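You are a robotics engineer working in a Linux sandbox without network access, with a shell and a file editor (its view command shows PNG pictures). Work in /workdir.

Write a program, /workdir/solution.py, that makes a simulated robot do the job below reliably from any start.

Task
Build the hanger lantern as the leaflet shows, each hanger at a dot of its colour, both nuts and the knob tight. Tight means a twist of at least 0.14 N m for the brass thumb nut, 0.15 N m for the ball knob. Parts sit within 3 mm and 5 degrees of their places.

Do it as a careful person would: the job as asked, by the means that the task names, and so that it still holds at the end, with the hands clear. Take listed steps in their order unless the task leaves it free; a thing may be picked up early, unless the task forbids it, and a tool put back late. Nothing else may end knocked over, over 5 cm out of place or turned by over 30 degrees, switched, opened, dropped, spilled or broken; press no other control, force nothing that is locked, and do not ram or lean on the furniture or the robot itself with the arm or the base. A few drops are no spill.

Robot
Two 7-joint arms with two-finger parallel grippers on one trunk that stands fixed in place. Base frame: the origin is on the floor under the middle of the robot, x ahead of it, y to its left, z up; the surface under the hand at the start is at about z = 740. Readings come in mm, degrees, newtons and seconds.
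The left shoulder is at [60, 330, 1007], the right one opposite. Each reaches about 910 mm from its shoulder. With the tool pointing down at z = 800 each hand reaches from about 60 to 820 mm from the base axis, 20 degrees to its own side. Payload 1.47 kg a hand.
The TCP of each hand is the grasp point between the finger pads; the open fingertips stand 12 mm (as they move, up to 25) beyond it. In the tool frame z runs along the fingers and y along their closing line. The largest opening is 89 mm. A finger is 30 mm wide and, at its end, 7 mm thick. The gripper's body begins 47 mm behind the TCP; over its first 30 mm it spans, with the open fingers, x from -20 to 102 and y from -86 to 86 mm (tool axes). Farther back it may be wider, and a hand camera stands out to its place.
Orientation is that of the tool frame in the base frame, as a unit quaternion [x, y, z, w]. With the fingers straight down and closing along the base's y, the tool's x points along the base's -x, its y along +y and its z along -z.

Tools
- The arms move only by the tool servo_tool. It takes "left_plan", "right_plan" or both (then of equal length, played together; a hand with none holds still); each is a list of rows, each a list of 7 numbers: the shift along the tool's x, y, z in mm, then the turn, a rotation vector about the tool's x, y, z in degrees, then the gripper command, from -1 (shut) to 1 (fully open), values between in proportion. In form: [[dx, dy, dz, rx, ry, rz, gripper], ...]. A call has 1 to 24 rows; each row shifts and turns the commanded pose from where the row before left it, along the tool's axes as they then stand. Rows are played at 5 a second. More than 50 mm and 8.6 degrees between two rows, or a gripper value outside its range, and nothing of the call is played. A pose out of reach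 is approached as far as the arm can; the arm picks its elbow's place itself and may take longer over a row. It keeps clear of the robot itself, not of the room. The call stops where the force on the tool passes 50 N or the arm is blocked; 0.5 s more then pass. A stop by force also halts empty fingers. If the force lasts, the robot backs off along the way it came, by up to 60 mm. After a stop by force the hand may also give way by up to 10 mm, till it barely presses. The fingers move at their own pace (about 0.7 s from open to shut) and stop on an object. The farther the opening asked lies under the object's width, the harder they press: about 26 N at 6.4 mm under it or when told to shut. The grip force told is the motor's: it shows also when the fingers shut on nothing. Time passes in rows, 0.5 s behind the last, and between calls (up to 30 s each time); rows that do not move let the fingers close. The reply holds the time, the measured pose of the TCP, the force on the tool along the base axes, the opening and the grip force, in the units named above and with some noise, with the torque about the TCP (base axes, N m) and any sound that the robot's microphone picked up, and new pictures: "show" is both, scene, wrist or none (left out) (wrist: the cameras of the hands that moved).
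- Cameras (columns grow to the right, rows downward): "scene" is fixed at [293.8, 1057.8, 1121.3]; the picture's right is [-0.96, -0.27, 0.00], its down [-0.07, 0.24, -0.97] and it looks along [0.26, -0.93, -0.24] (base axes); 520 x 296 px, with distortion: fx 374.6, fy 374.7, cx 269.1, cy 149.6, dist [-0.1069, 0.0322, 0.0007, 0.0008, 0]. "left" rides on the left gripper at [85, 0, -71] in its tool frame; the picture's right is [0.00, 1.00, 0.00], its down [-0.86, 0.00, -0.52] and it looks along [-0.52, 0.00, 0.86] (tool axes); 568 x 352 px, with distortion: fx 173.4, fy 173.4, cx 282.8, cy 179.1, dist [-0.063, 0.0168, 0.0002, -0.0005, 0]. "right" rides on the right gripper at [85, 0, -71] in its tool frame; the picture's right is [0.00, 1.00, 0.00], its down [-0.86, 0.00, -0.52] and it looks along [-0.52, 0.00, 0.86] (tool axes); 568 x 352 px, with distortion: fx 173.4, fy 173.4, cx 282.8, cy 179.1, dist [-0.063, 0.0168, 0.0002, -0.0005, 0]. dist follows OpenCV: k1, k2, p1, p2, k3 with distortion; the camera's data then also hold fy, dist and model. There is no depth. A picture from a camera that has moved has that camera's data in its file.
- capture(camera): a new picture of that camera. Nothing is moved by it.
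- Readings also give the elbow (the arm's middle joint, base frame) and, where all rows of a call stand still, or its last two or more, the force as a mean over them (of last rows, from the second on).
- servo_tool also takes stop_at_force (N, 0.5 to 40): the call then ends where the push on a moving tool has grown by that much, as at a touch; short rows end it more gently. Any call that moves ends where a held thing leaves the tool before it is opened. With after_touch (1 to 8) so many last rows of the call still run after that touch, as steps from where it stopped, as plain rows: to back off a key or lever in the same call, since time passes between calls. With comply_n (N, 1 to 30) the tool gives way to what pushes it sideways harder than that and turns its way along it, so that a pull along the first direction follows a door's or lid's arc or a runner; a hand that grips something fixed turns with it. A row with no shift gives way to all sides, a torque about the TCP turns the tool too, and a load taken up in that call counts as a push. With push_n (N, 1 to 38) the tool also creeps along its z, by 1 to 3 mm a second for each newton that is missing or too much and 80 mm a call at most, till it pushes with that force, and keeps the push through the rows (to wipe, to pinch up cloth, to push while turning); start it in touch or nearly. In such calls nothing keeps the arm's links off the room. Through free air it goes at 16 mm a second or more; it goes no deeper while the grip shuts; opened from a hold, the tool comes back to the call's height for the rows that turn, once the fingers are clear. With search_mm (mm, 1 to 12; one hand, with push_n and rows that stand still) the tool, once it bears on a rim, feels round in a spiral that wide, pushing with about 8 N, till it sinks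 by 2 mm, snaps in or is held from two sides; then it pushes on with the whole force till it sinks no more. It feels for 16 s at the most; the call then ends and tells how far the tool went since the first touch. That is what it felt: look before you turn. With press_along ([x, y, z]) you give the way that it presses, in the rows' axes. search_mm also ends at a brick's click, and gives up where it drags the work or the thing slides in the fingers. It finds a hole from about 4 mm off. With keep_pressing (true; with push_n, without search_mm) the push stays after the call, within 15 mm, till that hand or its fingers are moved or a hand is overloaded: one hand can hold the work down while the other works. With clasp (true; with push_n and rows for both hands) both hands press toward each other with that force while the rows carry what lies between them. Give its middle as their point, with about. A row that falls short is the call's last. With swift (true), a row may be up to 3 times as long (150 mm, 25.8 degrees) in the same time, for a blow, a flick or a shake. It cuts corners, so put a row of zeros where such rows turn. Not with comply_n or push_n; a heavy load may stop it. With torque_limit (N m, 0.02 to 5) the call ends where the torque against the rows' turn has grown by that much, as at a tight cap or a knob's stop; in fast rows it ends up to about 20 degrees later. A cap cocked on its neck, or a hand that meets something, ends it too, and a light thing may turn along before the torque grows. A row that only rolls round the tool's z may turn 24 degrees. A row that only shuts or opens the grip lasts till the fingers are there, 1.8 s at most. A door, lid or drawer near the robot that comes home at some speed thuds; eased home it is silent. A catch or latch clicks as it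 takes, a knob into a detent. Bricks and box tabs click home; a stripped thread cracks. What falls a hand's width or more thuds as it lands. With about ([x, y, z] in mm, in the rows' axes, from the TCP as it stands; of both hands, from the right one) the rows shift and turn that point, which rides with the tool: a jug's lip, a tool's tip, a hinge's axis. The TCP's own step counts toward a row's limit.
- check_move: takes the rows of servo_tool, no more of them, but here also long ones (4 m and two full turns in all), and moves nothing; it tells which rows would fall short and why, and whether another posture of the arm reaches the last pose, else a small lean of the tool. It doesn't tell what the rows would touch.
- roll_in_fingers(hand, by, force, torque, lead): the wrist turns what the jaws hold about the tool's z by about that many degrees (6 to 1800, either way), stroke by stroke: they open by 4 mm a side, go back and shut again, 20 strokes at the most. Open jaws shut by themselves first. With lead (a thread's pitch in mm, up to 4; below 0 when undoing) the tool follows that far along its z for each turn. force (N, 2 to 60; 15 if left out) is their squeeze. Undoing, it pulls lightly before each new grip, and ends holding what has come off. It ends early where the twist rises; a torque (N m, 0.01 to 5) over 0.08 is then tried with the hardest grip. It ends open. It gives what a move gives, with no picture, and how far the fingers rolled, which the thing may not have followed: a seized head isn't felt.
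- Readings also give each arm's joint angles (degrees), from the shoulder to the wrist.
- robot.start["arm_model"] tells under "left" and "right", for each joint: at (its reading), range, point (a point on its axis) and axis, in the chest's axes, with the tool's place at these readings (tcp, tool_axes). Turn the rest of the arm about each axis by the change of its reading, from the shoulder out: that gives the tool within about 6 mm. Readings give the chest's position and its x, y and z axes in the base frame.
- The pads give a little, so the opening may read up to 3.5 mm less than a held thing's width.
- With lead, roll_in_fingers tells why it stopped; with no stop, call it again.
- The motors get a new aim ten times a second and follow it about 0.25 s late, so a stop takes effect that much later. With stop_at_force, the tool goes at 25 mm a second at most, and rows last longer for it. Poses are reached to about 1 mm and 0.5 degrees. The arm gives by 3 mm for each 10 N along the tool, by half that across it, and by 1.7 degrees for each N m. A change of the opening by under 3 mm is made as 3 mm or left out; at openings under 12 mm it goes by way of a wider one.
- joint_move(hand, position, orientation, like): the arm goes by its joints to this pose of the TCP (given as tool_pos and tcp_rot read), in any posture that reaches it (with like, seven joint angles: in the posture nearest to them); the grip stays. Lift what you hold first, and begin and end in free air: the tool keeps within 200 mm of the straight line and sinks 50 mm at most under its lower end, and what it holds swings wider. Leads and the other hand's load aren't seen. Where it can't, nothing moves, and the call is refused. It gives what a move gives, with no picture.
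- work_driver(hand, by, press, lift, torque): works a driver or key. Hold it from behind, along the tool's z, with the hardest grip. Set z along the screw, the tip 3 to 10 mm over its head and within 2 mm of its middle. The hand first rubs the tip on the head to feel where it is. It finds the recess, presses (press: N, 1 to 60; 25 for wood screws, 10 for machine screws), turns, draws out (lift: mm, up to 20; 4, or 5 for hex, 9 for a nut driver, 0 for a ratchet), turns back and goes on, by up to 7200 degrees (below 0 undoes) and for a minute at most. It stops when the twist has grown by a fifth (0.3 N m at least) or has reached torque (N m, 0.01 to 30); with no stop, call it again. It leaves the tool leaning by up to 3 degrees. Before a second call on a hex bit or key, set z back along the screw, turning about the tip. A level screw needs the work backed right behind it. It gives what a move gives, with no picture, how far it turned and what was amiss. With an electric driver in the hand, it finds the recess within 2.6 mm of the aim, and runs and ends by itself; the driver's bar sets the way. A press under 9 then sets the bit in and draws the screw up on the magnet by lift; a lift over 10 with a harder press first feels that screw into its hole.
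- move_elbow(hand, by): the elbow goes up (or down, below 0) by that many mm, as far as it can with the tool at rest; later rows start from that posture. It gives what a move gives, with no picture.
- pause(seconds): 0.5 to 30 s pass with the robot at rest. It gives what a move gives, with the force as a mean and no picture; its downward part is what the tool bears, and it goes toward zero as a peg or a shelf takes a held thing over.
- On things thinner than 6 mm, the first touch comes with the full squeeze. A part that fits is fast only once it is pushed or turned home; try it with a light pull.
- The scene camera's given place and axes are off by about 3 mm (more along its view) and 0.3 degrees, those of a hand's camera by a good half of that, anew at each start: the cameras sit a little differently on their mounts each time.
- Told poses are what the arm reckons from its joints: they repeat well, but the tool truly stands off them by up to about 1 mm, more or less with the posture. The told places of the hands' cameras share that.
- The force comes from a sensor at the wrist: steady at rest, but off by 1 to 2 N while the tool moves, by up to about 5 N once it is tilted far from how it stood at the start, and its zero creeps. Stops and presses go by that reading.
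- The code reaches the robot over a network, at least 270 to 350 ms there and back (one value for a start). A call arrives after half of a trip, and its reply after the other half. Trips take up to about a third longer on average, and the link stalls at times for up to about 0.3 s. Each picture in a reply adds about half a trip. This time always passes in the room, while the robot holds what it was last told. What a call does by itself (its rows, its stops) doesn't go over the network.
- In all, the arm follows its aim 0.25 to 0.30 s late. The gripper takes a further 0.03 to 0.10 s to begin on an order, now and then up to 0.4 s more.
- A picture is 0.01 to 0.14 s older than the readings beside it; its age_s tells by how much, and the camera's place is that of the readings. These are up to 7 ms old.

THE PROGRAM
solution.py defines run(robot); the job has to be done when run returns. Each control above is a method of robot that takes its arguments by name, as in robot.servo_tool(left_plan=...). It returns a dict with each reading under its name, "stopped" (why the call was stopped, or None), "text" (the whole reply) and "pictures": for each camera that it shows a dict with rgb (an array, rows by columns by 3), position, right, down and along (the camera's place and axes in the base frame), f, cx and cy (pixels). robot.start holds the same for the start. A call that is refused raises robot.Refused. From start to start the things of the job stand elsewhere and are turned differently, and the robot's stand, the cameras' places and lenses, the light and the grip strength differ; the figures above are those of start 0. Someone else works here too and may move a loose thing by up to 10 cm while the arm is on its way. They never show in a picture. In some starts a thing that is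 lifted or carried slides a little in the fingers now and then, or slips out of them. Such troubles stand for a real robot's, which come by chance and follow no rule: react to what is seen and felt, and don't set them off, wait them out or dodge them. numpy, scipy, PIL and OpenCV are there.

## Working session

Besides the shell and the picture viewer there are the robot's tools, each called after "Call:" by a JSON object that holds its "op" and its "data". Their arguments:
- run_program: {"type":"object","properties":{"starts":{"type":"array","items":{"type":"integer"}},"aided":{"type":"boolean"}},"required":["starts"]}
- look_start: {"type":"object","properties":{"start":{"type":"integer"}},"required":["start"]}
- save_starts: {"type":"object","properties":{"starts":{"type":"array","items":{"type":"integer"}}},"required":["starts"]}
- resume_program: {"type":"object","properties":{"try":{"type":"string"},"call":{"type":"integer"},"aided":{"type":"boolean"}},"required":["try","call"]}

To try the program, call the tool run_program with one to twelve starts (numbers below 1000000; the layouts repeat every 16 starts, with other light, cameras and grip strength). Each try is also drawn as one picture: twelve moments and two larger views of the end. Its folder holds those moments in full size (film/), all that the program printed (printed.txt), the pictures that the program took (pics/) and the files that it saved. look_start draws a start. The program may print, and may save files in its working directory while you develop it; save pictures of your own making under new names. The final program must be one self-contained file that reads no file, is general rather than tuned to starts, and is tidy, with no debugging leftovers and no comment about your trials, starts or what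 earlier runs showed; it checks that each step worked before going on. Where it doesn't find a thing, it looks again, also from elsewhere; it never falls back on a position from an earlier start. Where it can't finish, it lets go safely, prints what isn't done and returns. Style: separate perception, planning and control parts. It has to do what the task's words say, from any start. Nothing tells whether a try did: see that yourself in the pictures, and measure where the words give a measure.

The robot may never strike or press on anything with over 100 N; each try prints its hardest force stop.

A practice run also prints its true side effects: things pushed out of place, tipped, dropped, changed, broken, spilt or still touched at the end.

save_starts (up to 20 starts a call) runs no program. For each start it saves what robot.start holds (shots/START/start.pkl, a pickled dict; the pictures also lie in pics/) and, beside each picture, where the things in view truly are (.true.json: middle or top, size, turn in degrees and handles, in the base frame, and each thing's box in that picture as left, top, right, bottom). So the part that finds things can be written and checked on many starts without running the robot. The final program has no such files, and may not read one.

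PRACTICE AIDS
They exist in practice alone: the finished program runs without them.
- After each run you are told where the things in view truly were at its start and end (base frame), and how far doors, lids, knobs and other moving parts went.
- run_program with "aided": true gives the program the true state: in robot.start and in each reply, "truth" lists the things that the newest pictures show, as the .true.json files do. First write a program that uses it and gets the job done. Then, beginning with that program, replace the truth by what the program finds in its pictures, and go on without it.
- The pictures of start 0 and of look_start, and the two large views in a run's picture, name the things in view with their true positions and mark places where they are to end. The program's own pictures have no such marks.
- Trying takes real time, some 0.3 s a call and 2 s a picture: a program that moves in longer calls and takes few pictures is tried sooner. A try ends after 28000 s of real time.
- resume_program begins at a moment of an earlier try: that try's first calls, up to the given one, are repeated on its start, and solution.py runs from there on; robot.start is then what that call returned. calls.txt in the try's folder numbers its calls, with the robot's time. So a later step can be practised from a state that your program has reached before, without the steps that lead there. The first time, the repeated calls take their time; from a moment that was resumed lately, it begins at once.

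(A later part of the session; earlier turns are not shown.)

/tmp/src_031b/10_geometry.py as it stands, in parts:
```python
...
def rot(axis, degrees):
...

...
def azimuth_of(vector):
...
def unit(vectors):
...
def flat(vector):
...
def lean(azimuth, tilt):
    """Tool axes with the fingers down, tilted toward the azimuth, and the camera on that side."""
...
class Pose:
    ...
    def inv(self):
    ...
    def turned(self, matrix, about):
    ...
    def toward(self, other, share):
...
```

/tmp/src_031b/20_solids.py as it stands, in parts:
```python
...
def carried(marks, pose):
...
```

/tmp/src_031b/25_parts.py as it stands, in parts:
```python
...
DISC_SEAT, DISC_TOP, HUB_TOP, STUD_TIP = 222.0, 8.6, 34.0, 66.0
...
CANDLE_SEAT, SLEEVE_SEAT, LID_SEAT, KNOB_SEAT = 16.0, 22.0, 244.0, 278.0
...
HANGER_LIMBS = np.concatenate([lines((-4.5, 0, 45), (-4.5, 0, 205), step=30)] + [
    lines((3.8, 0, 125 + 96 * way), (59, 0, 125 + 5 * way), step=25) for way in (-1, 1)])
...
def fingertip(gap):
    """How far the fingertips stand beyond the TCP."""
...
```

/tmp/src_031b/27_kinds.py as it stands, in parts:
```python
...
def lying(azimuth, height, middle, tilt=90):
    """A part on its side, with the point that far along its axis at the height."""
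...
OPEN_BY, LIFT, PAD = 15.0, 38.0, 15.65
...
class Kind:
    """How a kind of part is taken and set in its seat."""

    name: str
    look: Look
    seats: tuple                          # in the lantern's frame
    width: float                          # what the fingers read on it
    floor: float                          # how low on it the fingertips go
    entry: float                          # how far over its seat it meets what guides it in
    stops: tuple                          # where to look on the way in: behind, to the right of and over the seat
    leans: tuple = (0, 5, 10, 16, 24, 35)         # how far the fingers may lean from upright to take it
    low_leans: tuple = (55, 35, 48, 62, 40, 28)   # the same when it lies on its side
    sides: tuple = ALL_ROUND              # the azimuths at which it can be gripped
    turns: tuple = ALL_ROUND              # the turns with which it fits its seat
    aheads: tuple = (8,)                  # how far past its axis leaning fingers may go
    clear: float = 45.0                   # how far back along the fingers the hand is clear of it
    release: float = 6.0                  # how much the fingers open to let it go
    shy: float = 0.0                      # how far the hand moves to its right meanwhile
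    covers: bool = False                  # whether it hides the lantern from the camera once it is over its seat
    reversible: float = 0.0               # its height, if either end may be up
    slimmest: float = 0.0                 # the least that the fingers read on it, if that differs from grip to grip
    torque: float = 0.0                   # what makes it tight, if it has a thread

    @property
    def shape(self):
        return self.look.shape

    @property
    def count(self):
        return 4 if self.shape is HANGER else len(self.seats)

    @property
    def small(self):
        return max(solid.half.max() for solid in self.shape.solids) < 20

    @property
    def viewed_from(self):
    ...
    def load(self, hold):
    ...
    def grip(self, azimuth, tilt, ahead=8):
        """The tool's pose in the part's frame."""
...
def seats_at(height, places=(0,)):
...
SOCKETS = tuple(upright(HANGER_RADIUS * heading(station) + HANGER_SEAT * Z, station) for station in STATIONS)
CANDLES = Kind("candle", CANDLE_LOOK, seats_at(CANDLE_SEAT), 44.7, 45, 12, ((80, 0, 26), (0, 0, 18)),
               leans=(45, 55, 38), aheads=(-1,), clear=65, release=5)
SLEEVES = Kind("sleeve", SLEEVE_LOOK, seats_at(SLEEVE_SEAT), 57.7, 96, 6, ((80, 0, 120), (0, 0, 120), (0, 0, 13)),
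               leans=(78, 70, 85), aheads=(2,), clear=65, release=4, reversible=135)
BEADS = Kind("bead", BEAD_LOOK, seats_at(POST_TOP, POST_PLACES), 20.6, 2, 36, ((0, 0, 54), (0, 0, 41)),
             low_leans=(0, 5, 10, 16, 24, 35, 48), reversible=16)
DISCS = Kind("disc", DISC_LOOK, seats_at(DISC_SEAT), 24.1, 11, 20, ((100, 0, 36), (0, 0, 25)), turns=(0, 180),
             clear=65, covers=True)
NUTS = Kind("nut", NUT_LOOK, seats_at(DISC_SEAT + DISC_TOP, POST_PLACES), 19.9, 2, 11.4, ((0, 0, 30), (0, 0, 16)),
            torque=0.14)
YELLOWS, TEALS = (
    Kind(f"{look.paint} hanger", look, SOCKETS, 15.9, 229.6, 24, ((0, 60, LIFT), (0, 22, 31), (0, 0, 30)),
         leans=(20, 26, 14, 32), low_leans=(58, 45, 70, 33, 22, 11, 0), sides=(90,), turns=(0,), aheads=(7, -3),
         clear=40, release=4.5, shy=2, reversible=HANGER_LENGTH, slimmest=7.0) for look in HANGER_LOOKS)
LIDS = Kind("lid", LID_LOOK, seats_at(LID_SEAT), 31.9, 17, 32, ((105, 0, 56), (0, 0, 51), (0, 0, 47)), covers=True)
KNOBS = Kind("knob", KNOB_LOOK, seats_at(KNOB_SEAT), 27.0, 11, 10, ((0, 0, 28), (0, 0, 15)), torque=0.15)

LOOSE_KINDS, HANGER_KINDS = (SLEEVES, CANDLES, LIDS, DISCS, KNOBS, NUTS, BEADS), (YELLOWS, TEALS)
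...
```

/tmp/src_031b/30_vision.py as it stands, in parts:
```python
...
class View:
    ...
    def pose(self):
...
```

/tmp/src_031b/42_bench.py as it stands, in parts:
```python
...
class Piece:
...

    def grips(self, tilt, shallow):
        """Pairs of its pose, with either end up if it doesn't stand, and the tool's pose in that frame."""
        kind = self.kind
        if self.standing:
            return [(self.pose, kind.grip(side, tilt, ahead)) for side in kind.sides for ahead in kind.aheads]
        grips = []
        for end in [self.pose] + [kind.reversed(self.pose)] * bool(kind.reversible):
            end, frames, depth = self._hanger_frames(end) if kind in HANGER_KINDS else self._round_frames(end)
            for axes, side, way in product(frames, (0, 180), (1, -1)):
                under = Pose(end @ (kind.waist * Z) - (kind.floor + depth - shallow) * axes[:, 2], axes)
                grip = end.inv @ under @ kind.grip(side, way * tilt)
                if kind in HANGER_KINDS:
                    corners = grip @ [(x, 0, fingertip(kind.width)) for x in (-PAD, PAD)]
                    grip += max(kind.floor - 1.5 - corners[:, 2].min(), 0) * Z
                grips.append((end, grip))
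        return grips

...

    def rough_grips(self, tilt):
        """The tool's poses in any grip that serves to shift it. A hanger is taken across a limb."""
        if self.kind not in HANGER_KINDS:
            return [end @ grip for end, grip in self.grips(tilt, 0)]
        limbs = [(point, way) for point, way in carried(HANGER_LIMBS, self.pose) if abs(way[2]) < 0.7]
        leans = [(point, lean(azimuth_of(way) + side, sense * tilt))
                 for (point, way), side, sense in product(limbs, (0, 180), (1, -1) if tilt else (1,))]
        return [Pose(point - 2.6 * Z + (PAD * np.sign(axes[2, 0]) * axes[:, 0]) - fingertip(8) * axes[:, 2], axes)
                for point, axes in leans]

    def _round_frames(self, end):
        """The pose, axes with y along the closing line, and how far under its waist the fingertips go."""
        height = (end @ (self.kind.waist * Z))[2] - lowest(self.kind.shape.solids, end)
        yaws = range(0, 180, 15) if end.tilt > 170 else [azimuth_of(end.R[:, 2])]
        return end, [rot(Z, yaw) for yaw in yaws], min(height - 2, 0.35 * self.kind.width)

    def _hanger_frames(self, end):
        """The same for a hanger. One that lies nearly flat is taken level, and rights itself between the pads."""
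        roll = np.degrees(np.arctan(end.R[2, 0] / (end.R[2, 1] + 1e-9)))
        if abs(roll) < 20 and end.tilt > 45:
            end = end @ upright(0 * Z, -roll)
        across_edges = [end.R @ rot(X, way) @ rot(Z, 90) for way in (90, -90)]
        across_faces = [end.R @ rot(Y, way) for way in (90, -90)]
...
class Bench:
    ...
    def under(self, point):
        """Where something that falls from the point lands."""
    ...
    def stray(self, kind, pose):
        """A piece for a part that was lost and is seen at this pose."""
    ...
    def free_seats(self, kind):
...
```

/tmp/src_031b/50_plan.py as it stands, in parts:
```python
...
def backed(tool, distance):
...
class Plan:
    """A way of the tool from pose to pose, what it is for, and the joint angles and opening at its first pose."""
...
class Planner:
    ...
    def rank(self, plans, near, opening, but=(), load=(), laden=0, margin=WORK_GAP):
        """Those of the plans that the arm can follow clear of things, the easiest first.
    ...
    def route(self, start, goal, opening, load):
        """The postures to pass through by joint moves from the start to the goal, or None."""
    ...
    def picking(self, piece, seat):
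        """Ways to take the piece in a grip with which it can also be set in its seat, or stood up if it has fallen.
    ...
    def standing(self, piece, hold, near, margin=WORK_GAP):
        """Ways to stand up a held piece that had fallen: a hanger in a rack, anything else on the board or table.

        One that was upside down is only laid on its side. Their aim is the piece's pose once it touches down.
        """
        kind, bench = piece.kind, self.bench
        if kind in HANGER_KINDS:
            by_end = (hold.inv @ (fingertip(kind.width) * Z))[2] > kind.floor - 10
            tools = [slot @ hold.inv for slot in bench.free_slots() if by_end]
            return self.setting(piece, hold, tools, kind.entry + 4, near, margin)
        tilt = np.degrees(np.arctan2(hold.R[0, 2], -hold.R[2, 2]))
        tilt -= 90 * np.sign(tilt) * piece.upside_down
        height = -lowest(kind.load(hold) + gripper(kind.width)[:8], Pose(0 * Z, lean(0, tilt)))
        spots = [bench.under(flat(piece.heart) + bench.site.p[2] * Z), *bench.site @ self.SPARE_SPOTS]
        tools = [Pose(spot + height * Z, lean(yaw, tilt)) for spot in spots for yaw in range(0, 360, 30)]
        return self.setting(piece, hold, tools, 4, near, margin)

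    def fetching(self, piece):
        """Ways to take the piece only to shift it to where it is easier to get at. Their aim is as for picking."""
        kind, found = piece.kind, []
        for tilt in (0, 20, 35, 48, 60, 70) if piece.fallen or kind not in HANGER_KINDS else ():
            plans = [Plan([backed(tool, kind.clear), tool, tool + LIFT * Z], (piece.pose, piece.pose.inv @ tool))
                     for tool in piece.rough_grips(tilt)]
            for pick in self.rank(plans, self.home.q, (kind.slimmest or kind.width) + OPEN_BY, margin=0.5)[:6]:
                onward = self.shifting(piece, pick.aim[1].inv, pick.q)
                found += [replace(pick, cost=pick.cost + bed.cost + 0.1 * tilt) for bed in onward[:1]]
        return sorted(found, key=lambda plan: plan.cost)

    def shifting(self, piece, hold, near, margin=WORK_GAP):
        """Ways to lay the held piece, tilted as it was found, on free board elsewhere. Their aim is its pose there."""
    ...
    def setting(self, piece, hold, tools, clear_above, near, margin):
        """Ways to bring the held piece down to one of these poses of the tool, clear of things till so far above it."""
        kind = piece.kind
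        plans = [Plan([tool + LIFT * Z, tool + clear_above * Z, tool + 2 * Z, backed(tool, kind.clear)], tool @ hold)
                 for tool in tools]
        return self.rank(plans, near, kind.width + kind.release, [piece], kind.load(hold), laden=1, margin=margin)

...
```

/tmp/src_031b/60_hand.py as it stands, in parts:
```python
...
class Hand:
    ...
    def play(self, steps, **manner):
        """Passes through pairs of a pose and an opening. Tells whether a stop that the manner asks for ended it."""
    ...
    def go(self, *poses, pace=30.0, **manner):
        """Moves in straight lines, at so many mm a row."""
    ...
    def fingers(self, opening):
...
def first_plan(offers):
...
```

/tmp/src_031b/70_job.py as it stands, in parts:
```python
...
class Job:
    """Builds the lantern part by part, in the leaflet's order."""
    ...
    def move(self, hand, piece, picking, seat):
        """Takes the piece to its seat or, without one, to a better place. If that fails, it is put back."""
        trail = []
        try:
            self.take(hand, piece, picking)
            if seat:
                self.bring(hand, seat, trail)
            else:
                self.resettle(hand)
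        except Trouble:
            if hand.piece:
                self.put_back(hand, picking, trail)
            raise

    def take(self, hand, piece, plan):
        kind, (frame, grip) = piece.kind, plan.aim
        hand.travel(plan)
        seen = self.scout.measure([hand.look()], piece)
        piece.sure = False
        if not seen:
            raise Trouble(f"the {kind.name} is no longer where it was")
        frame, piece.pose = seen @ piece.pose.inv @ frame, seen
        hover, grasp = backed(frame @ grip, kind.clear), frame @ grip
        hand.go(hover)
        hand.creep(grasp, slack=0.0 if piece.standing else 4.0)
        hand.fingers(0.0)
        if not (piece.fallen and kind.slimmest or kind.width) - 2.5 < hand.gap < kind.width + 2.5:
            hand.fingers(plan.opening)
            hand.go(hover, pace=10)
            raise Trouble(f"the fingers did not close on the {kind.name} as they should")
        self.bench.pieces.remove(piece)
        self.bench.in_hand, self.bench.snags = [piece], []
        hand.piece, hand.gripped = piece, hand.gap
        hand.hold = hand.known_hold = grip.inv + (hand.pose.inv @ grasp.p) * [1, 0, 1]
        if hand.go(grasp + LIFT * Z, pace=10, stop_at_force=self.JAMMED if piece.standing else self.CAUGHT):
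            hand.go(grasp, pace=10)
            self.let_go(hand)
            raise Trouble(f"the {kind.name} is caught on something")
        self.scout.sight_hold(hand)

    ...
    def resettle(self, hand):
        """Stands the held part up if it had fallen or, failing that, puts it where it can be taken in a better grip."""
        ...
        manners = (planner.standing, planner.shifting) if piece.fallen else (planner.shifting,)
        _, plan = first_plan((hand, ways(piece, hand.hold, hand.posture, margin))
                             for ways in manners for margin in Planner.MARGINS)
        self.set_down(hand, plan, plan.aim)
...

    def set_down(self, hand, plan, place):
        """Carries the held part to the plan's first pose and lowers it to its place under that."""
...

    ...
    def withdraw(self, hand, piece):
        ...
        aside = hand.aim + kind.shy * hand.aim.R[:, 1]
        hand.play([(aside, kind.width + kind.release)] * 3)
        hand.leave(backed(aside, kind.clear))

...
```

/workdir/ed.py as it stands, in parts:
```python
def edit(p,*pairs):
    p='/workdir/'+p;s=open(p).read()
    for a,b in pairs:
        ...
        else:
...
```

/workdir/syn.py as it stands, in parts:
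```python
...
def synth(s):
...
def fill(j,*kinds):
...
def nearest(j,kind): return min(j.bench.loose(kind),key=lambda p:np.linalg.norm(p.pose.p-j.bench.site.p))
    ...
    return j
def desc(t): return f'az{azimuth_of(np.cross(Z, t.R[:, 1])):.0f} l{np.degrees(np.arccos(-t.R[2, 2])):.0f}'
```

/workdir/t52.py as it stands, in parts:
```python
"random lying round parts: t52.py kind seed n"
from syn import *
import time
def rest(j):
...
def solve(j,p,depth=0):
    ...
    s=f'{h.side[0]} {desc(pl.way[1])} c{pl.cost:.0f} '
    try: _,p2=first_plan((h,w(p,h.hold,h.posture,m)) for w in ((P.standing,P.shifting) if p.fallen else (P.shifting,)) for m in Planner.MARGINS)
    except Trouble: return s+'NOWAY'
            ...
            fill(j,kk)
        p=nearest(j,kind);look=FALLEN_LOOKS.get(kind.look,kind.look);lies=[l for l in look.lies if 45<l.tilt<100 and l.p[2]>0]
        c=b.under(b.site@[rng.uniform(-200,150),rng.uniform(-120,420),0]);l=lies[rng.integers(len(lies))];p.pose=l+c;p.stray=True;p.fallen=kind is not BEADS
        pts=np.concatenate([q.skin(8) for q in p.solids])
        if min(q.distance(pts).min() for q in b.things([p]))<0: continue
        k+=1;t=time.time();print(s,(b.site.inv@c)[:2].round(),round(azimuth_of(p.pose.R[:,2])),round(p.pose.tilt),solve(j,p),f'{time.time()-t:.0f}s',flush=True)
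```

```bash
cd /workdir && cat > /tmp/e.py <<'E'
import sys;sys.path.insert(0,'/workdir')
from ed import edit
edit('src/27_kinds.py',
("    width: float                          # what the fingers read on it\n","    widths: tuple                         # what the fingers read on it as it is fitted, and crosswise when it lies\n"),
("    slimmest: float = 0.0                 # the least that the fingers read on it, if that differs from grip to grip\n",""),
("    @property\n    def count(self):","    @property\n    def width(self):\n        return self.widths[0]\n\n    @property\n    def count(self):"),
("seats_at(CANDLE_SEAT), 44.7,","seats_at(CANDLE_SEAT), (44.7,),"),
("seats_at(SLEEVE_SEAT), 57.7,","seats_at(SLEEVE_SEAT), (57.7,),"),
("POST_PLACES), 20.6,","POST_PLACES), (20.6, 15.5),"),
("seats_at(DISC_SEAT), 24.1,","seats_at(DISC_SEAT), (24.1,),"),
("POST_PLACES), 19.9, 2, 11.4, ((0, 0, 30), (0, 0, 16)),\n            torque","POST_PLACES), (19.9, 11.5), 2, 11.4,\n            ((0, 0, 30), (0, 0, 16)), torque"),
("SOCKETS, 15.9,","SOCKETS, (15.9, 7.0),"),
(", slimmest=7.0)",")"),
("seats_at(LID_SEAT), 31.9, 17, 32, ((105, 0, 56), (0, 0, 51), (0, 0, 47)), covers=True)","seats_at(LID_SEAT), (31.9,), 17, 32, ((105, 0, 56), (0, 0, 51), (0, 0, 47)), covers=True)"),
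("seats_at(KNOB_SEAT), 27.0,","seats_at(KNOB_SEAT), (27.0, 32.5),"),
)
edit('src/42_bench.py',
("    def grips(self, tilt, shallow):","    def grips(self, tilt, shallow, turn=0):"),
("under = Pose(end @ (kind.waist * Z) - (kind.floor + depth - shallow) * axes[:, 2], axes)","under = Pose(end @ (kind.waist * Z) - (kind.floor + depth - shallow) * axes[:, 2], axes @ rot(Z, turn))"),
("            return [end @ grip for end, grip in self.grips(tilt, 0)]\n",
"            manners = [(0, 0)] if self.standing else product((0, 5), (0, 90)[:len(self.kind.widths)])\n"
"            return [end @ grip for shallow, turn in manners for end, grip in self.grips(tilt, shallow, turn)]\n"),
)
edit('src/50_plan.py',
("(kind.slimmest or kind.width) + OPEN_BY","kind.widths[-1] + OPEN_BY"),
("        tilt = np.degrees(np.arctan2(hold.R[0, 2], -hold.R[2, 2]))\n","        if abs(hold.R[1, 2]) > 0.5:\n            return []\n        tilt = np.degrees(np.arctan2(hold.R[0, 2], -hold.R[2, 2]))\n"),
("return self.rank(plans, near, kind.width + kind.release, [piece], kind.load(hold), laden=1, margin=margin)",
 "opening = max(kind.widths) + kind.release\n        return self.rank(plans, near, opening, [piece], kind.load(hold), laden=1, margin=margin)"),
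)
edit('src/70_job.py',
("            self.take(hand, piece, picking)\n","            self.take(hand, piece, picking, piece.kind.widths[:1] if seat else piece.kind.widths)\n"),
("    def take(self, hand, piece, plan):\n","    def take(self, hand, piece, plan, widths):\n"),
("        if not (piece.fallen and kind.slimmest or kind.width) - 2.5 < hand.gap < kind.width + 2.5:","        if not min(widths) - 2.5 < hand.gap < max(widths) + 2.5:"),
("        _, plan = first_plan((hand, ways(piece, hand.hold, hand.posture, margin))\n","        _, plan = first_plan((hand, self.useful_first(piece.kind, ways(piece, hand.hold, hand.posture, margin)))\n"),
("    def set_down(self, hand, plan, place):",
'''    def useful_first(self, kind, plans):
        """Plans to set a part down, led by the best one after which a hand can take it in a fitting grip."""
        for plan in plans[:30]:
            piece = self.bench.stray(kind, plan.aim)
            seat = None if piece.fallen else self.bench.free_seats(kind)[0]
            if seat and kind in HANGER_KINDS or any(hand.planner.picking(piece, seat) for hand in self.hands):
                return [plan, *plans]
        return plans

    def set_down(self, hand, plan, place):'''),
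("hand.play([(aside, kind.width + kind.release)] * 3)","hand.play([(aside, max(kind.width, hand.gripped) + kind.release)] * 3)"),
)
edit('t52.py',("first_plan((h,w(p,h.hold,h.posture,m))","first_plan((h,j.useful_first(kind,w(p,h.hold,h.posture,m)))"))
edit('t44.py',("first_plan((h,w(p,h.hold,h.posture,m))","first_plan((h,j.useful_first(p.kind,w(p,h.hold,h.posture,m)))"),("from syn import *","from syn import *\nfrom itertools import chain"))
edit('syn.py',("np.arccos(-t.R[2, 2])","np.arccos(np.clip(-t.R[2, 2],-1,1))"))
E
python /tmp/e.py && ./b.sh dev None && awk 'length>120' src/*.py; (OMP_NUM_THREADS=1 timeout 560 python t52.py knob 1 30 > /tmp/k2.txt 2>&1 &  OMP_NUM_THREADS=1 timeout 560 python t52.py nut 1 20 > /tmp/n2.txt 2>&1; wait); cut -c1-170 /tmp/k2.txt; echo; cut -c1-170 /tmp/n2.txt
```

```text
2425 solution.py
7 [133. -42.] 0 96 NOPICK 2s
13 [-91. 109.] -60 96 l az120 l35 c12 -> [ 20. 260.] t96 az-90 | l az-90 l28 c31 -> [-100.  200.] t0 az58 | l az-0 l5 c17 FIT 22s
5 [-57. 177.] -150 96 l az30 l62 c32 -> [-85. 229.] t0 az-70 | l az-0 l0 c5 FIT 16s
2 [ 64. 171.] 0 72 l az90 l20 c11 -> [ 20. 260.] t72 az-0 | l az-0 l28 c31 -> [ 11. 245.] t0 az-106 | l az-0 l5 c8 FIT 16s
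2 [-153.   98.] -60 72 l az120 l20 c13 -> [ 20. 260.] t72 az-45 | l az135 l35 c24 -> [-117.  220.] t0 az-95 | l az15 l5 c9 FIT 26s
14 [-108.  285.] 120 72 l az30 l20 c7 -> [-100.  220.] t72 az135 | l az-45 l55 c27 -> [-124.  109.] t0 az26 | l az-45 l16 c24 FIT 32s
1 [-30. 410.] 180 72 l az180 l35 c31 -> [ 28. 245.] t0 az49 | l az-15 l0 c4 FIT 12s
11 [ 54. 172.] -30 96 l az150 l20 c9 -> [ 20. 260.] t96 az-90 | l az-90 l28 c31 -> [-100.  200.] t0 az43 | l az-0 l5 c17 FIT 21s
7 [-159.  217.] 0 96 l az0 l35 c14 -> [ 20. 240.] t0 az-90 | l az-0 l0 c4 FIT 13s
7 [ 15. 375.] 180 96 l az-0 l55 c23 -> [ 86. 161.] t0 az40 | l az-105 l16 c19 FIT 10s
7 [-15. 128.] 0 72 l az90 l35 c14 -> [ 20. 260.] t72 az0 | l az0 l35 c20 -> [ 12. 245.] t0 az-29 | l az-0 l0 c4 FIT 15s
6 [ 24. 340.] 30 72 l az30 l0 c3 -> [-113.  130.] t0 az-173 | l az-45 l24 c25 FIT 26s
4 [-109.  334.] 60 96 l az-30 l0 c7 -> [-100.  220.] t96 az90 | l az90 l35 c19 -> [-100.  200.] t0 az-47 | l az-0 l5 c17 FIT 24s
8 [-21. 287.] 0 96 l az0 l35 c15 -> [-26. 269.] t0 az-138 | l az-0 l0 c4 FIT 9s
1 [ 87. 249.] 90 72 l az-90 l55 c15 -> [ 76. 260.] t0 az-98 | l az-0 l0 c4 FIT 8s
6 [-171.  342.] 120 72 l az-60 l55 c21 -> [ 31. 266.] t0 az165 | l az15 l24 c20 FIT 12s
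11 [107. 135.] -120 96 NOPICK 2s
10 [-198.  229.] 180 72 r az180 l55 c17 -> [-94. 231.] t0 az-104 | l az-0 l5 c11 FIT 9s
7 [ 24. 315.] 150 72 l az-30 l35 c22 -> [-117.  220.] t0 az-111 | l az-0 l0 c8 FIT 10s
15 [-147.  140.] -30 96 l az-30 l0 c4 -> [-100.  220.] t96 az0 | l az0 l35 c17 -> [ 10. 242.] t0 az-120 | l az-15 l5 c10 FIT 26s
6 [-52. 198.] -90 96 l az90 l0 c7 -> [ 20. 260.] t96 az-90 | l az-90 l28 c31 -> [ 20. 240.] t0 az95 | l az15 l24 c20 FIT 24s
14 [ 36. 376.] 0 72 l az0 l28 c25 -> [ 61. 155.] t0 az-66 | l az-45 l35 c26 FIT 7s
15 [110. 237.] -150 96 l az-150 l35 c24 -> [ 20. 240.] t0 az-167 | l az-15 l5 c10 FIT 12s
14 [-178.  326.] -150 96 r az-150 l55 c19 -> [-182.  342.] t0 az10 | l az15 l0 c11 FIT 9s
1 [-137.   94.] 120 96 l az120 l28 c41 -> [-123.  108.] t0 az-142 | l az-45 l16 c26 FIT 15s
8 [-108.  107.] 0 72 l az-90 l70 c22 -> [ 20. 260.] t72 az0 | l az0 l35 c20 -> [ 12. 245.] t0 az-120 | l az-0 l0 c4 FIT 12s
14 [ 21. 318.] -120 96 l az-120 l35 c20 -> [ 20. 240.] t0 az-162 | l az-0 l0 c4 FIT 13s
4 [-155.   83.] 120 96 l az-60 l55 c21 -> [-14. 156.] t0 az18 | l az-90 l35 c22 FIT 9s
1 [ 33. 126.] -60 72 l az-60 l60 c19 -> [ 20. 260.] t72 az-45 | l az-45 l35 c21 -> [ 12. 245.] t0 az4 | l az-15 l0 c4 FIT 20s
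4 [ 94. 272.] 60 96 l az60 l0 c5 -> [ 20. 260.] t96 az90 | l az90 l35 c19 -> [-110.  202.] t0 az-160 | l az-0 l5 c17 FIT 22s

7 [133. -42.] 168 90 l az-102 l60 c20 -> [-30. 165.] t90 az135 | l az-45 l55 c25 -> [ 87. 160.] t0 az66 | l az-15 l0 c5 FIT 19s
13 [-91. 109.] -24 90 l az66 l0 c5 -> [-100.  220.] t90 az-0 | l az0 l28 c25 -> [-141.  101.] t0 az-120 | l az-15 l5 c15 FIT 19s
5 [-57. 177.] -72 90 l az18 l0 c4 -> [-145.    0.] t90 az-90 | l az-90 l35 c18 -> [-134.   19.] t0 az-89 | l az-90 l0 c14 FIT 23s
2 [ 64. 171.] 0 90 l az-90 l0 c6 -> [-30. 165.] t90 az0 | l az0 l35 c24 -> [-41. 146.] t0 az22 | l az-15 l0 c7 FIT 16s
2 [-153.   98.] 144 90 l az144 l35 c31 -> [-145.  -22.] t0 az43 | l az-30 l0 c8 FIT 12s
14 [-108.  285.] 72 90 l az-18 l20 c6 -> [-100.  220.] t90 az90 | l az-90 l55 c19 -> [-117.  210.] t0 az-51 | l az-15 l0 c8 FIT 21s
1 [-30. 410.] 96 90 l az-84 l55 c22 -> [-117.  230.] t0 az54 | l az-15 l0 c10 FIT 10s
11 [ 54. 172.] -24 90 l az-24 l0 c9 -> [-30. 165.] t90 az45 | l az45 l35 c20 -> [-141.  101.] t0 az165 | l az-15 l5 c15 FIT 17s
7 [-159.  217.] 168 90 r az168 l55 c23 -> [-80. 220.] t0 az-127 | l az0 l0 c5 FIT 10s
7 [-15. 128.] 0 90 l az90 l35 c11 -> [-30. 165.] t90 az0 | l az-0 l35 c17 -> [-41. 146.] t0 az22 | l az-15 l0 c4 FIT 16s
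4 [-109.  334.] -168 90 l az12 l35 c35 -> [-126.   11.] t0 az-57 | l az45 l10 c22 FIT 8s
8 [-21. 287.] 168 90 l az-12 l55 c28 -> [ -7. 277.] t0 az64 | l az30 l0 c5 FIT 10s
1 [ 87. 249.] 48 90 l az-42 l20 c13 -> [ 70. 170.] t90 az45 | l az45 l35 c21 -> [-41. 146.] t0 az38 | l az-30 l0 c5 FIT 19s
6 [-171.  342.] 48 90 l az48 l35 c19 -> [-111.  201.] t0 az137 | l az-135 l35 c32 FIT 13s
11 [107. 135.] -72 90 l az18 l0 c11 -> [ 70. 170.] t90 az-180 | l az-180 l35 c27 -> [-141.  101.] t0 az112 | l az-15 l5 c15 FIT 21s
10 [-198.  229.] 96 90 l az6 l35 c16 -> [-30. 165.] t90 az90 | l az-90 l55 c20 -> [-117.  210.] t0 az-11 | l az-30 l5 c15 FIT 16s
15 [-147.  140.] -24 90 l az-114 l0 c5 -> [-100.  220.] t90 az-0 | l az-180 l55 c24 -> [-117.  230.] t0 az-82 | l az105 l5 c16 FIT 22s
6 [-52. 198.] -48 90 l az42 l0 c5 -> [-145.    0.] t90 az-90 | r az-90 l35 c21 -> [-134.  -19.] t0 az-157 | l az45 l35 c30 FIT 23s
15 [110. 237.] -72 90 l az-72 l28 c33 -> [-134.   19.] t0 az59 | l az-90 l5 c17 FIT 9s
14 [-178.  326.] -72 90 l az108 l55 c20 -> [-197.  322.] t0 az-55 | l az15 l0 c13 FIT 9s
```

```bash
cd /workdir && cat exp/drops.py lg.sh sm.sh; ls runs | tail -14; (OMP_NUM_THREADS=1 timeout 500 python t44.py 3 14 > /tmp/h2.txt 2>&1 &  OMP_NUM_THREADS=1 timeout 500 python t52.py bead 1 24 > /tmp/b2.txt 2>&1; wait); cut -c1-170 /tmp/h2.txt; echo; cut -c1-170 /tmp/b2.txt
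```

```text
# ---- experiment: drop parts on purpose, to practise the recovery
class S: last=None; n=0; script=[(YELLOWS,1),(YELLOWS,4),(TEALS,3),(TEALS,6),(NUTS,150),(NUTS,230),(KNOBS,100),(NUTS,80),(KNOBS,200),(CANDLES,30),(SLEEVES,60)]
Job.TRIES=200
Job.present_dot=lambda job,kind: min(SOCKETS,key=lambda s:abs(wrap(s.yaw+job.bench.lantern.yaw-job.bench.site.yaw-job.STATION)))
def drop(job,hand,seat,trail):
    kind,spec=S.script.pop(0);S.last=kind;S.n=0;piece=hand.piece
    print('DROP',kind.name,spec)
    if kind in HANGER_KINDS:
        _,plan=first_plan((hand,hand.planner.placing(piece,hand.aim@hand.hold,hand.hold,seat,hand.posture,m)) for m in (1.2,-3))
        hand.travel(plan);hand.go(*plan.way[1:spec+1]) ;goal=plan.way[spec+1] if spec<6 else hand.aim
    else:
        hand.go(hand.aim+spec*Z);goal=(hand.aim+25*unit(flat(job.bench.site@[-60,120,0]-hand.aim.p))).turned(rot(hand.aim.R[:,1],8),hand.aim.p)
    st=hand.aim;hand.play([(st.toward(goal,s*min(1,40/max(1,np.linalg.norm(goal.p-st.p)))*(0.25 if kind in HANGER_KINDS else 1)),kind.width+8) for s in (.3,.6,1)])
    hand.fingers(0.0)
    print('NOT DROPPED')
Job.bring=drop
def adv(job):
    save(job,f'ck_{RB.n}.pkl')
    if not job.surveyed: return job.survey()
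    if S.last:
        S.n+=1;kind=S.last
        if S.n>5:
            print('GIVE UP',kind.name);S.script=[x for x in S.script if x[0] is not kind];S.last=None;return
        try: piece=job.scout.locate(kind)
        except Trouble: S.n+=3;raise
        if piece.fallen: return job.add(kind)
        print('RECOVERED',kind.name,at(),ps(piece.pose));S.last=None
    if not S.script: raise KeyboardInterrupt
    S.m=getattr(S,'m',0)+1;n=len(S.script)
    try: job.add(S.script[0][0])
    finally:
        if len(S.script)<n: S.m=0
        elif S.m>2: print('SKIP',S.script.pop(0)[0].name);S.m=0
Job.advance=adv
#!/bin/bash
# lg.sh run [from-call] [to-call] : compact log
awk -v a=${2:-0} -v b=${3:-99999} '{if (match($0,/#[0-9]+/)) n=substr($0,RSTART+1,RLENGTH-1)+0; if (n>=a && n<=b) print}' runs/$1/log.txt | sed 's/  */ /g; s/\[ /[/g' | cut -c1-210
#!/bin/bash
# sm.sh run : one-line events
grep -v "^   #\|lantern \[\|SEARCH\|^      0\|hold \[\|HEIGHT\|measure\| take \|inspect\|heard\|CAL\|DOTS\|^==\|stroke" runs/$1/log.txt | awk '/truth/ && /hanger/ && !/\] -?0.0 [01] /{print; next} /truth/ && !/hanger/ && !/ 0 \[/ {print; next} !/truth/{print}' | sed 's/  */ /g;s/Trying again, as/T:/' | cut -c1-130 | uniq
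029_start39
029_start45
030_start50
030_start53
030_start54
030_start61
031_start17
031_start25
031_start52
031_start56
031_start58
031_start59
031_start60
031_start63
13 0 [ 130. -244.] -34 NOPICK 6s
4 5 [ 131. -308.] -17 r az-48 l0 c13 shift [-135.  130.] l az15 l11 c28 rack az90 l79 OK 17s
1 7 [  73. -403.] -141 r az-141 l33 c19 rack az90 l57 OK 1s
1 5 [ 150. -248.] 36 r az36 l0 c9 shift [-150.   40.] l az-90 l45 c26 rack az90 l45 OK 45s
8 4 [ 143. -155.] 174 r az-6 l0 c12 shift [-140.  120.] l az-120 l58 c20 rack az90 l32 OK 23s
5 4 [ 159. -375.] -17 r az-48 l0 c9 shift [-140.  130.] l az35 l33 c21 rack az-90 l57 OK 19s
14 4 [148. -97.] -141 l az-141 l22 c26 rack az-90 l68 OK 2s
4 0 [135. -80.] -103 NOPICK 4s
10 6 [ 152. -238.] 89 r az-91 l45 c19 rack az-90 l45 OK 2s
10 4 [ 282. -217.] -8 r az-8 l20 c17 shift [-125.  200.] r az180 l58 c14 rack az-90 l32 OK 17s
6 0 [ 136. -340.] 82 r az51 l60 c40 shift [-125.  200.] r az180 l58 c15 rack az-90 l32 OK 19s
15 4 [ 154. -285.] -31 r az-31 l0 c26 rack az90 l90 OK 2s
11 7 [ 143. -345.] -161 r az19 l20 c14 shift [-140.  120.] l az-120 l58 c11 rack az-90 l32 OK 12s
11 4 [ 101. -179.] -172 r az-23 l0 c18 shift [-140.  130.] l az-145 l58 c16 rack az-90 l32 OK 8s

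7 [133. -42.] 0 90 NOPICK 4s
5 [-57. 177.] 100 90 NOPICK 4s
2 [ 64. 171.] 0 90 l az0 l0 c14 FIT 1s
2 [-153.   98.] 160 90 l az-20 l0 c12 FIT 1s
14 [-108.  285.] 60 90 l az-30 l35 c13 -> [-145.   -0.] t90 az45 | l az45 l0 c15 FIT 13s
1 [-30. 410.] 100 90 l az10 l35 c12 -> [-30. 165.] t90 az90 | l az-90 l0 c14 FIT 5s
11 [ 54. 172.] 160 90 NOPICK 3s
7 [-159.  217.] 0 90 NOPICK 3s
7 [-15. 128.] 0 90 l az90 l0 c4 -> [ 70. 170.] t90 az0 | l az0 l0 c14 FIT 13s
8 [-21. 287.] 0 90 NOPICK 3s
1 [ 87. 249.] 40 90 l az-50 l20 c10 -> [ 70. 170.] t90 az45 | l az45 l0 c16 FIT 13s
11 [107. 135.] 120 90 NOPICK 2s
10 [-198.  229.] 80 90 l az170 l20 c28 -> [-130.  120.] t90 az90 | l az-90 l0 c14 FIT 7s
15 [-147.  140.] 160 90 NOPICK 4s
6 [-52. 198.] 140 90 NOPICK 3s
15 [110. 237.] 100 90 NOPICK 3s
14 [-178.  326.] 100 90 NOPICK 3s
1 [-137.   94.] 60 90 NOPICK 4s
8 [-108.  107.] 0 90 l az0 l0 c13 FIT 1s
13 [-115.   19.] 160 90 NOPICK 3s
5 [-110.  292.] 20 90 l az20 l10 c44 FIT 1s
4 [-155.   83.] 60 90 NOPICK 4s
1 [ 33. 126.] 140 90 l az50 l35 c14 -> [-30. 165.] t90 az135 | l az-45 l0 c13 FIT 11s
2 [-129.   33.] 20 90 l az20 l5 c20 FIT 1s
```

```bash
cd /workdir && cat > t53.py <<'E'
from t52 import *
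for s,xy,az in ((13,(-115,19),160),(4,(-155,83),60),(15,(-147,140),160),(6,(-52,198),140),(8,(-21,287),0)):
    j=synth(s);b=j.bench;fill(j,CANDLES,SLEEVES);p=nearest(j,BEADS);p.pose=lying(az,10.5,8)+b.under(b.site@[*xy,0]);rest(j)
    print(s,xy,[(q.kind.name,(b.site.inv@q.pose.p).round()[:2].tolist()) for q in b.pieces if not q.seat and q.kind not in HANGER_KINDS and np.linalg.norm(q.pose.p-p.pose.p)<170])
    for h in j.hands:
        P=h.planner
        for tilt in (0,20,35):
            plans=[Plan([backed(t,45),t,t+LIFT*Z],(p.pose,p.pose.inv@t)) for t in p.rough_grips(tilt)]
            r=P.rank(plans,P.home.q,30.5,margin=.5);print('  ',h.side,tilt,len(plans),len(r),[len(P.shifting(p,k.aim[1].inv,k.q)) for k in r[:3]],[h.route(k) is not None for k in r[:3]])
        print('   picking',len(P.picking(p,b.free_seats(BEADS)[0])))
E
python t53.py
```

```text
13 (-115, 19) [('bead', [-107.0, 16.0]), ('nut', [-80.0, 116.0])]
   left 0 32 0 [] []
   left 20 32 0 [] []
   left 35 32 0 [] []
   picking 0
   right 0 32 0 [] []
   right 20 32 0 [] []
   right 35 32 0 [] []
   picking 0
4 (-155, 83) [('bead', [-159.0, 76.0]), ('nut', [-103.0, 150.0])]
   left 0 32 32 [37, 37, 37] [True, True, True]
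   left 20 32 32 [36, 36, 35] [True, True, True]
   left 35 32 24 [32, 32, 30] [True, True, True]
   picking 4
   right 0 32 32 [7, 7, 7] [True, True, True]
   right 20 32 24 [10, 10, 7] [True, True, True]
   right 35 32 16 [8, 8, 9] [True, True, True]
   picking 4
15 (-147, 140) [('bead', [-139.0, 137.0]), ('bead', [-135.0, 215.0]), ('nut', [-60.0, 188.0]), ('nut', [-15.0, 171.0])]
   left 0 32 32 [27, 27, 27] [True, True, True]
   left 20 32 32 [33, 33, 31] [True, True, True]
   left 35 32 24 [28, 28, 26] [True, True, True]
   picking 4
   right 0 32 32 [13, 13, 13] [True, True, True]
   right 20 32 32 [16, 16, 18] [True, True, True]
   right 35 32 16 [15, 15, 15] [True, True, True]
   picking 4
6 (-52, 198) [('bead', [-46.0, 193.0]), ('nut', [-84.0, 239.0]), ('nut', [-58.0, 121.0]), ('knob', [32.0, 200.0])]
   left 0 32 32 [39, 39, 39] [True, True, True]
   left 20 32 32 [36, 36, 35] [True, True, True]
   left 35 32 24 [29, 29, 30] [True, True, True]
   picking 4
   right 0 32 0 [] []
   right 20 32 8 [21, 21, 19] [True, True, True]
   right 35 32 8 [16, 16, 15] [True, True, True]
   picking 0
8 (-21, 287) [('bead', [-29.0, 287.0]), ('disc', [-100.0, 349.0]), ('lid', [75.0, 349.0]), ('nut', [-15.0, 226.0]), ('nut', [8.0, 167.0]), ('knob', [32.0, 200.0])]
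   left 0 32 0 [] []
   left 20 32 18 [42, 42, 45] [True, True, True]
   left 35 32 20 [38, 38, 36] [True, True, True]
   picking 4
   right 0 32 0 [] []
   right 20 32 0 [] []
   right 35 32 0 [] []
   picking 0
```

```bash
cd /workdir && cat > /tmp/e.py <<'E'
import sys;sys.path.insert(0,'/workdir')
from ed import edit
edit('src/42_bench.py',
("    def grips(self, tilt, shallow, turn=0):","    def grips(self, tilt, shallow):"),
("axes[:, 2], axes @ rot(Z, turn))","axes[:, 2], axes)"),
(("    def rough_grips(self, tilt):","    def _round_frames"),
'''    def rough_grips(self, tilt):
        """The tool's poses in any grip that serves to shift it, each with a cost for how unsure the grip is.

        A hanger is taken across a limb, and a small part from any side and with any part of the pads.
        """
        kind, tilts = self.kind, {tilt, -tilt}
        if kind in HANGER_KINDS:
            limbs = [(point, way) for point, way in carried(HANGER_LIMBS, self.pose) if abs(way[2]) < 0.7]
            leans = [(point - 2.6 * Z, lean(azimuth_of(way) + side, tilt))
                     for (point, way), side, tilt in product(limbs, (0, 180), tilts)]
            return [(Pose(point + axes @ [PAD * np.sign(axes[2, 0]), 0, -fingertip(8)], axes), 0.0)
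                    for point, axes in leans]
        if not kind.small:
            return [(end @ grip, 0.0) for end, grip in self.grips(tilt, 0)]
        waist, yaw = self.pose @ (kind.waist * Z), azimuth_of(self.pose.R[:, 2])
        leans = [(lean(yaw + side, tilt), 2.0 * bool(side % 180) + 4.0 * bool(side % 90))
                 for side, tilt in product(range(0, 360, 30), tilts)]
        return [(Pose(waist + axes @ [aside, 0, 7 - shallow - fingertip(kind.width)], axes),
                 askew + 0.3 * abs(aside) + shallow)
                for (axes, askew), aside, shallow in product(leans, (0, 10, -10), (0, 3))]

'''))
edit('src/50_plan.py',
("""(piece.pose, piece.pose.inv @ tool))
                     for tool in piece.rough_grips(tilt)]""","""(piece.pose, piece.pose.inv @ tool), cost)
                     for tool, cost in piece.rough_grips(tilt)]"""),
)
edit('t52.py',("l.p[2]>0","l.p[2]>5"))
E
python /tmp/e.py && ./b.sh dev None && awk 'length>120' src/*.py; cat >> t52.py <<'E'
E
sed -i 's/c=b.under(b.site@\[rng.uniform(-200,150),rng.uniform(-120,420),0\]);l=lies\[rng.integers(len(lies))\];p.pose=l+c;/c=b.under(b.site@[rng.uniform(-200,150),rng.uniform(-120,420),0]);l=lies[rng.integers(len(lies))];p.pose=l+c;/; s/if min(q.distance(pts).min() for q in b.things(\[p\]))<0: continue/if not 0<min(q.distance(pts).min() for q in b.things([p]))<(float(sys.argv[4]) if len(sys.argv)>4 else 1e9): continue/' t52.py
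(OMP_NUM_THREADS=1 timeout 560 python t52.py knob 2 16 4 > /tmp/k2.txt 2>&1 &  (OMP_NUM_THREADS=1 timeout 280 python t52.py bead 2 14 4 > /tmp/b2.txt 2>&1;OMP_NUM_THREADS=1 timeout 280 python t52.py nut 2 10 4 > /tmp/n2.txt 2>&1); wait); cut -c1-150 /tmp/k2.txt; echo; cut -c1-150 /tmp/b2.txt; echo; cut -c1-150 /tmp/n2.txt
```

```text
2435 solution.py
15 [ 70. -85.] 30 96 NOPICK 21s
8 [-159.  403.] -150 96 l az-150 l35 c38 -> [ 20. 240.] t0 az-167 | l az-0 l0 c4 FIT 14s
13 [-86. 420.] 0 96 l az0 l28 c25 -> [-100.  200.] t0 az90 | l az-0 l5 c17 FIT 8s
8 [-85. 283.] 30 72 l az-150 l55 c26 -> [  7. 260.] t0 az-45 | l az-0 l0 c4 FIT 6s
4 [129. -26.] 0 72 NOPICK 11s
1 [-161.  375.] 150 72 l az-0 l35 c17 -> [-100.  220.] t72 az-180 | r az-0 l55 c16 -> [-100.  233.] t0 az-171 | l az-15 l0 c9 FIT 30s
14 [118.  47.] -90 72 NOPICK 18s
7 [-116.  363.] 90 96 l az-0 l0 c10 -> [ 20. 260.] t96 az90 | l az-90 l55 c19 -> [-119.  220.] t0 az-101 | l az-0 l0 c8 FIT 31s
14 [100. -74.] -90 72 NOPICK 20s
6 [-103.   71.] 60 72 l az-30 l60 c26 -> [ 20. 260.] t72 az90 | l az-90 l55 c16 -> [ 20. 273.] t0 az-174 | l az15 l24 c21 FIT 26s
4 [  62. -111.] -120 96 NOPICK 14s
10 [-125.  -47.] -150 72 l az-150 l48 c20 -> [ 13. 247.] t0 az149 | l az-15 l5 c10 FIT 10s
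8 [76. 66.] 120 96 NOPICK 23s
1 [127. -20.] 0 96 NOPICK 20s
13 [-91. 276.] 180 96 l az-0 l55 c25 -> [-14. 156.] t0 az40 | l az-90 l35 c22 FIT 11s
10 [-114.  366.] -30 96 l az-30 l35 c30 -> [  9. 240.] t0 az-89 | l az-15 l5 c10 FIT 12s

13 [  1. 213.] 120 90 l az-60 l16 c44 FIT 1s
4 [-64.  78.] 0 90 NOPICK 12s
14 [ -9. 308.] 140 90 l az20 l0 c17 -> [ 20. 260.] t90 az135 | l az135 l48 c52 FIT 16s
1 [-185.  357.] 160 90 r az10 l70 c44 -> [-100.  220.] t90 az135 | l az-45 l0 c17 FIT 14s
7 [-99. -63.] 80 90 l az-100 l0 c11 -> [-145.    0.] t90 az90 | l az-90 l0 c14 FIT 15s
4 [109. -60.] 120 90 NOPICK 8s
11 [118.  26.] 120 90 NOPICK 8s
5 [-49. 203.] 20 90 l az20 l24 c25 FIT 2s
13 [137. 413.] 160 90 l az40 l20 c29 -> [ 70. 170.] t90 az135 | l az-45 l0 c14 FIT 11s
6 [ 10. 115.] 40 90 l az100 l0 c26 -> [-30. 165.] t90 az45 | l az45 l0 c15 FIT 11s
8 [ 18. 146.] 0 90 l az90 l0 c13 -> [-30. 165.] t90 az0 | l az0 l0 c13 FIT 18s
7 [-117.  -31.] 80 90 l az-10 l0 c16 -> [-145.    0.] t90 az90 | l az-90 l0 c14 FIT 13s
2 [ 85. 251.] 20 90 l az80 l0 c19 -> [ 70. 170.] t90 az0 | l az-0 l0 c14 FIT 13s
5 [  -0. -117.] 80 90 NOPICK 17s

13 [  1. 213.] -96 90 l az-36 l0 c23 -> [-30. 165.] t90 az-135 | l az45 l55 c21 -> [-140.  103.] t0 az66 | l az-15 l5 c15 FIT 24s
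4 [-64.  78.] 0 90 NOPICK 10s
14 [ -9. 308.] -72 90 l az18 l0 c14 -> [ 20. 260.] t90 az-0 | l az0 l28 c45 -> [-112.  198.] t0 az-131 | l az-15 l0 c7 FIT 23s
7 [-99. -63.] -168 90 l az-78 l20 c37 -> [-145.    0.] t90 az180 | l az180 l55 c28 -> [-135.   17.] t0 az-179 | l az-165 l0 c14 FIT 36s
11 [118.  26.] -120 90 NOPICK 7s
13 [137. 413.] -24 90 l az36 l20 c35 -> [ 20. 260.] t90 az-180 | l az-0 l55 c37 -> [-80. 209.] t0 az56 | l az-0 l5 c15 FIT 14s
6 [ 10. 115.] 72 90 NOPICK 11s
7 [-117.  -31.] 144 90 l az-6 l70 c52 -> [-128.   -2.] t30 az-90 | l az-63 l17 c36 FIT 13s
2 [ 85. 251.] 24 90 l az84 l0 c23 -> [ 20. 260.] t90 az45 | l az45 l28 c28 -> [-111.  201.] t0 az-85 | l az-15 l0 c8 FIT 21s
13 [112.  56.] 120 90 NOPICK 8s
```

```bash
cd /workdir && python - <<'E'
from ed import edit
edit('src/50_plan.py',("abs(hold.R[1, 2]) > 0.5","abs(hold.R[1, 2]) > 0.3"))
E
cat > exp/drops2.py <<'E'

# ---- experiment: on the far-left layouts, drop small parts on purpose in mid-carry
class S: script={BEADS:[150],NUTS:[150,230],KNOBS:[120,220]}
real_bring=Job.bring
def drop(job,hand,seat,trail):
    kind=hand.piece.kind;site=job.bench.site.p
    if not (site[0]>650 and site[1]>80 and S.script.get(kind)): return real_bring(job,hand,seat,trail)
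    spec=S.script[kind].pop(0);print('DROP',kind.name,spec)
    hand.go(hand.aim+spec*Z);goal=(hand.aim+25*unit(flat(job.bench.site@[-60,160,0]-hand.aim.p))).turned(rot(hand.aim.R[:,1],8),hand.aim.p)
    st=hand.aim;hand.play([(st.toward(goal,s),kind.width+8) for s in (.3,.6,1)])
    hand.fingers(0.0)
    print('NOT DROPPED')
Job.bring=drop
E
cp exp/drops2.py exp/patch.py; ./b.sh dev None; rm exp/patch.py
```

```text
2448 solution.py
```

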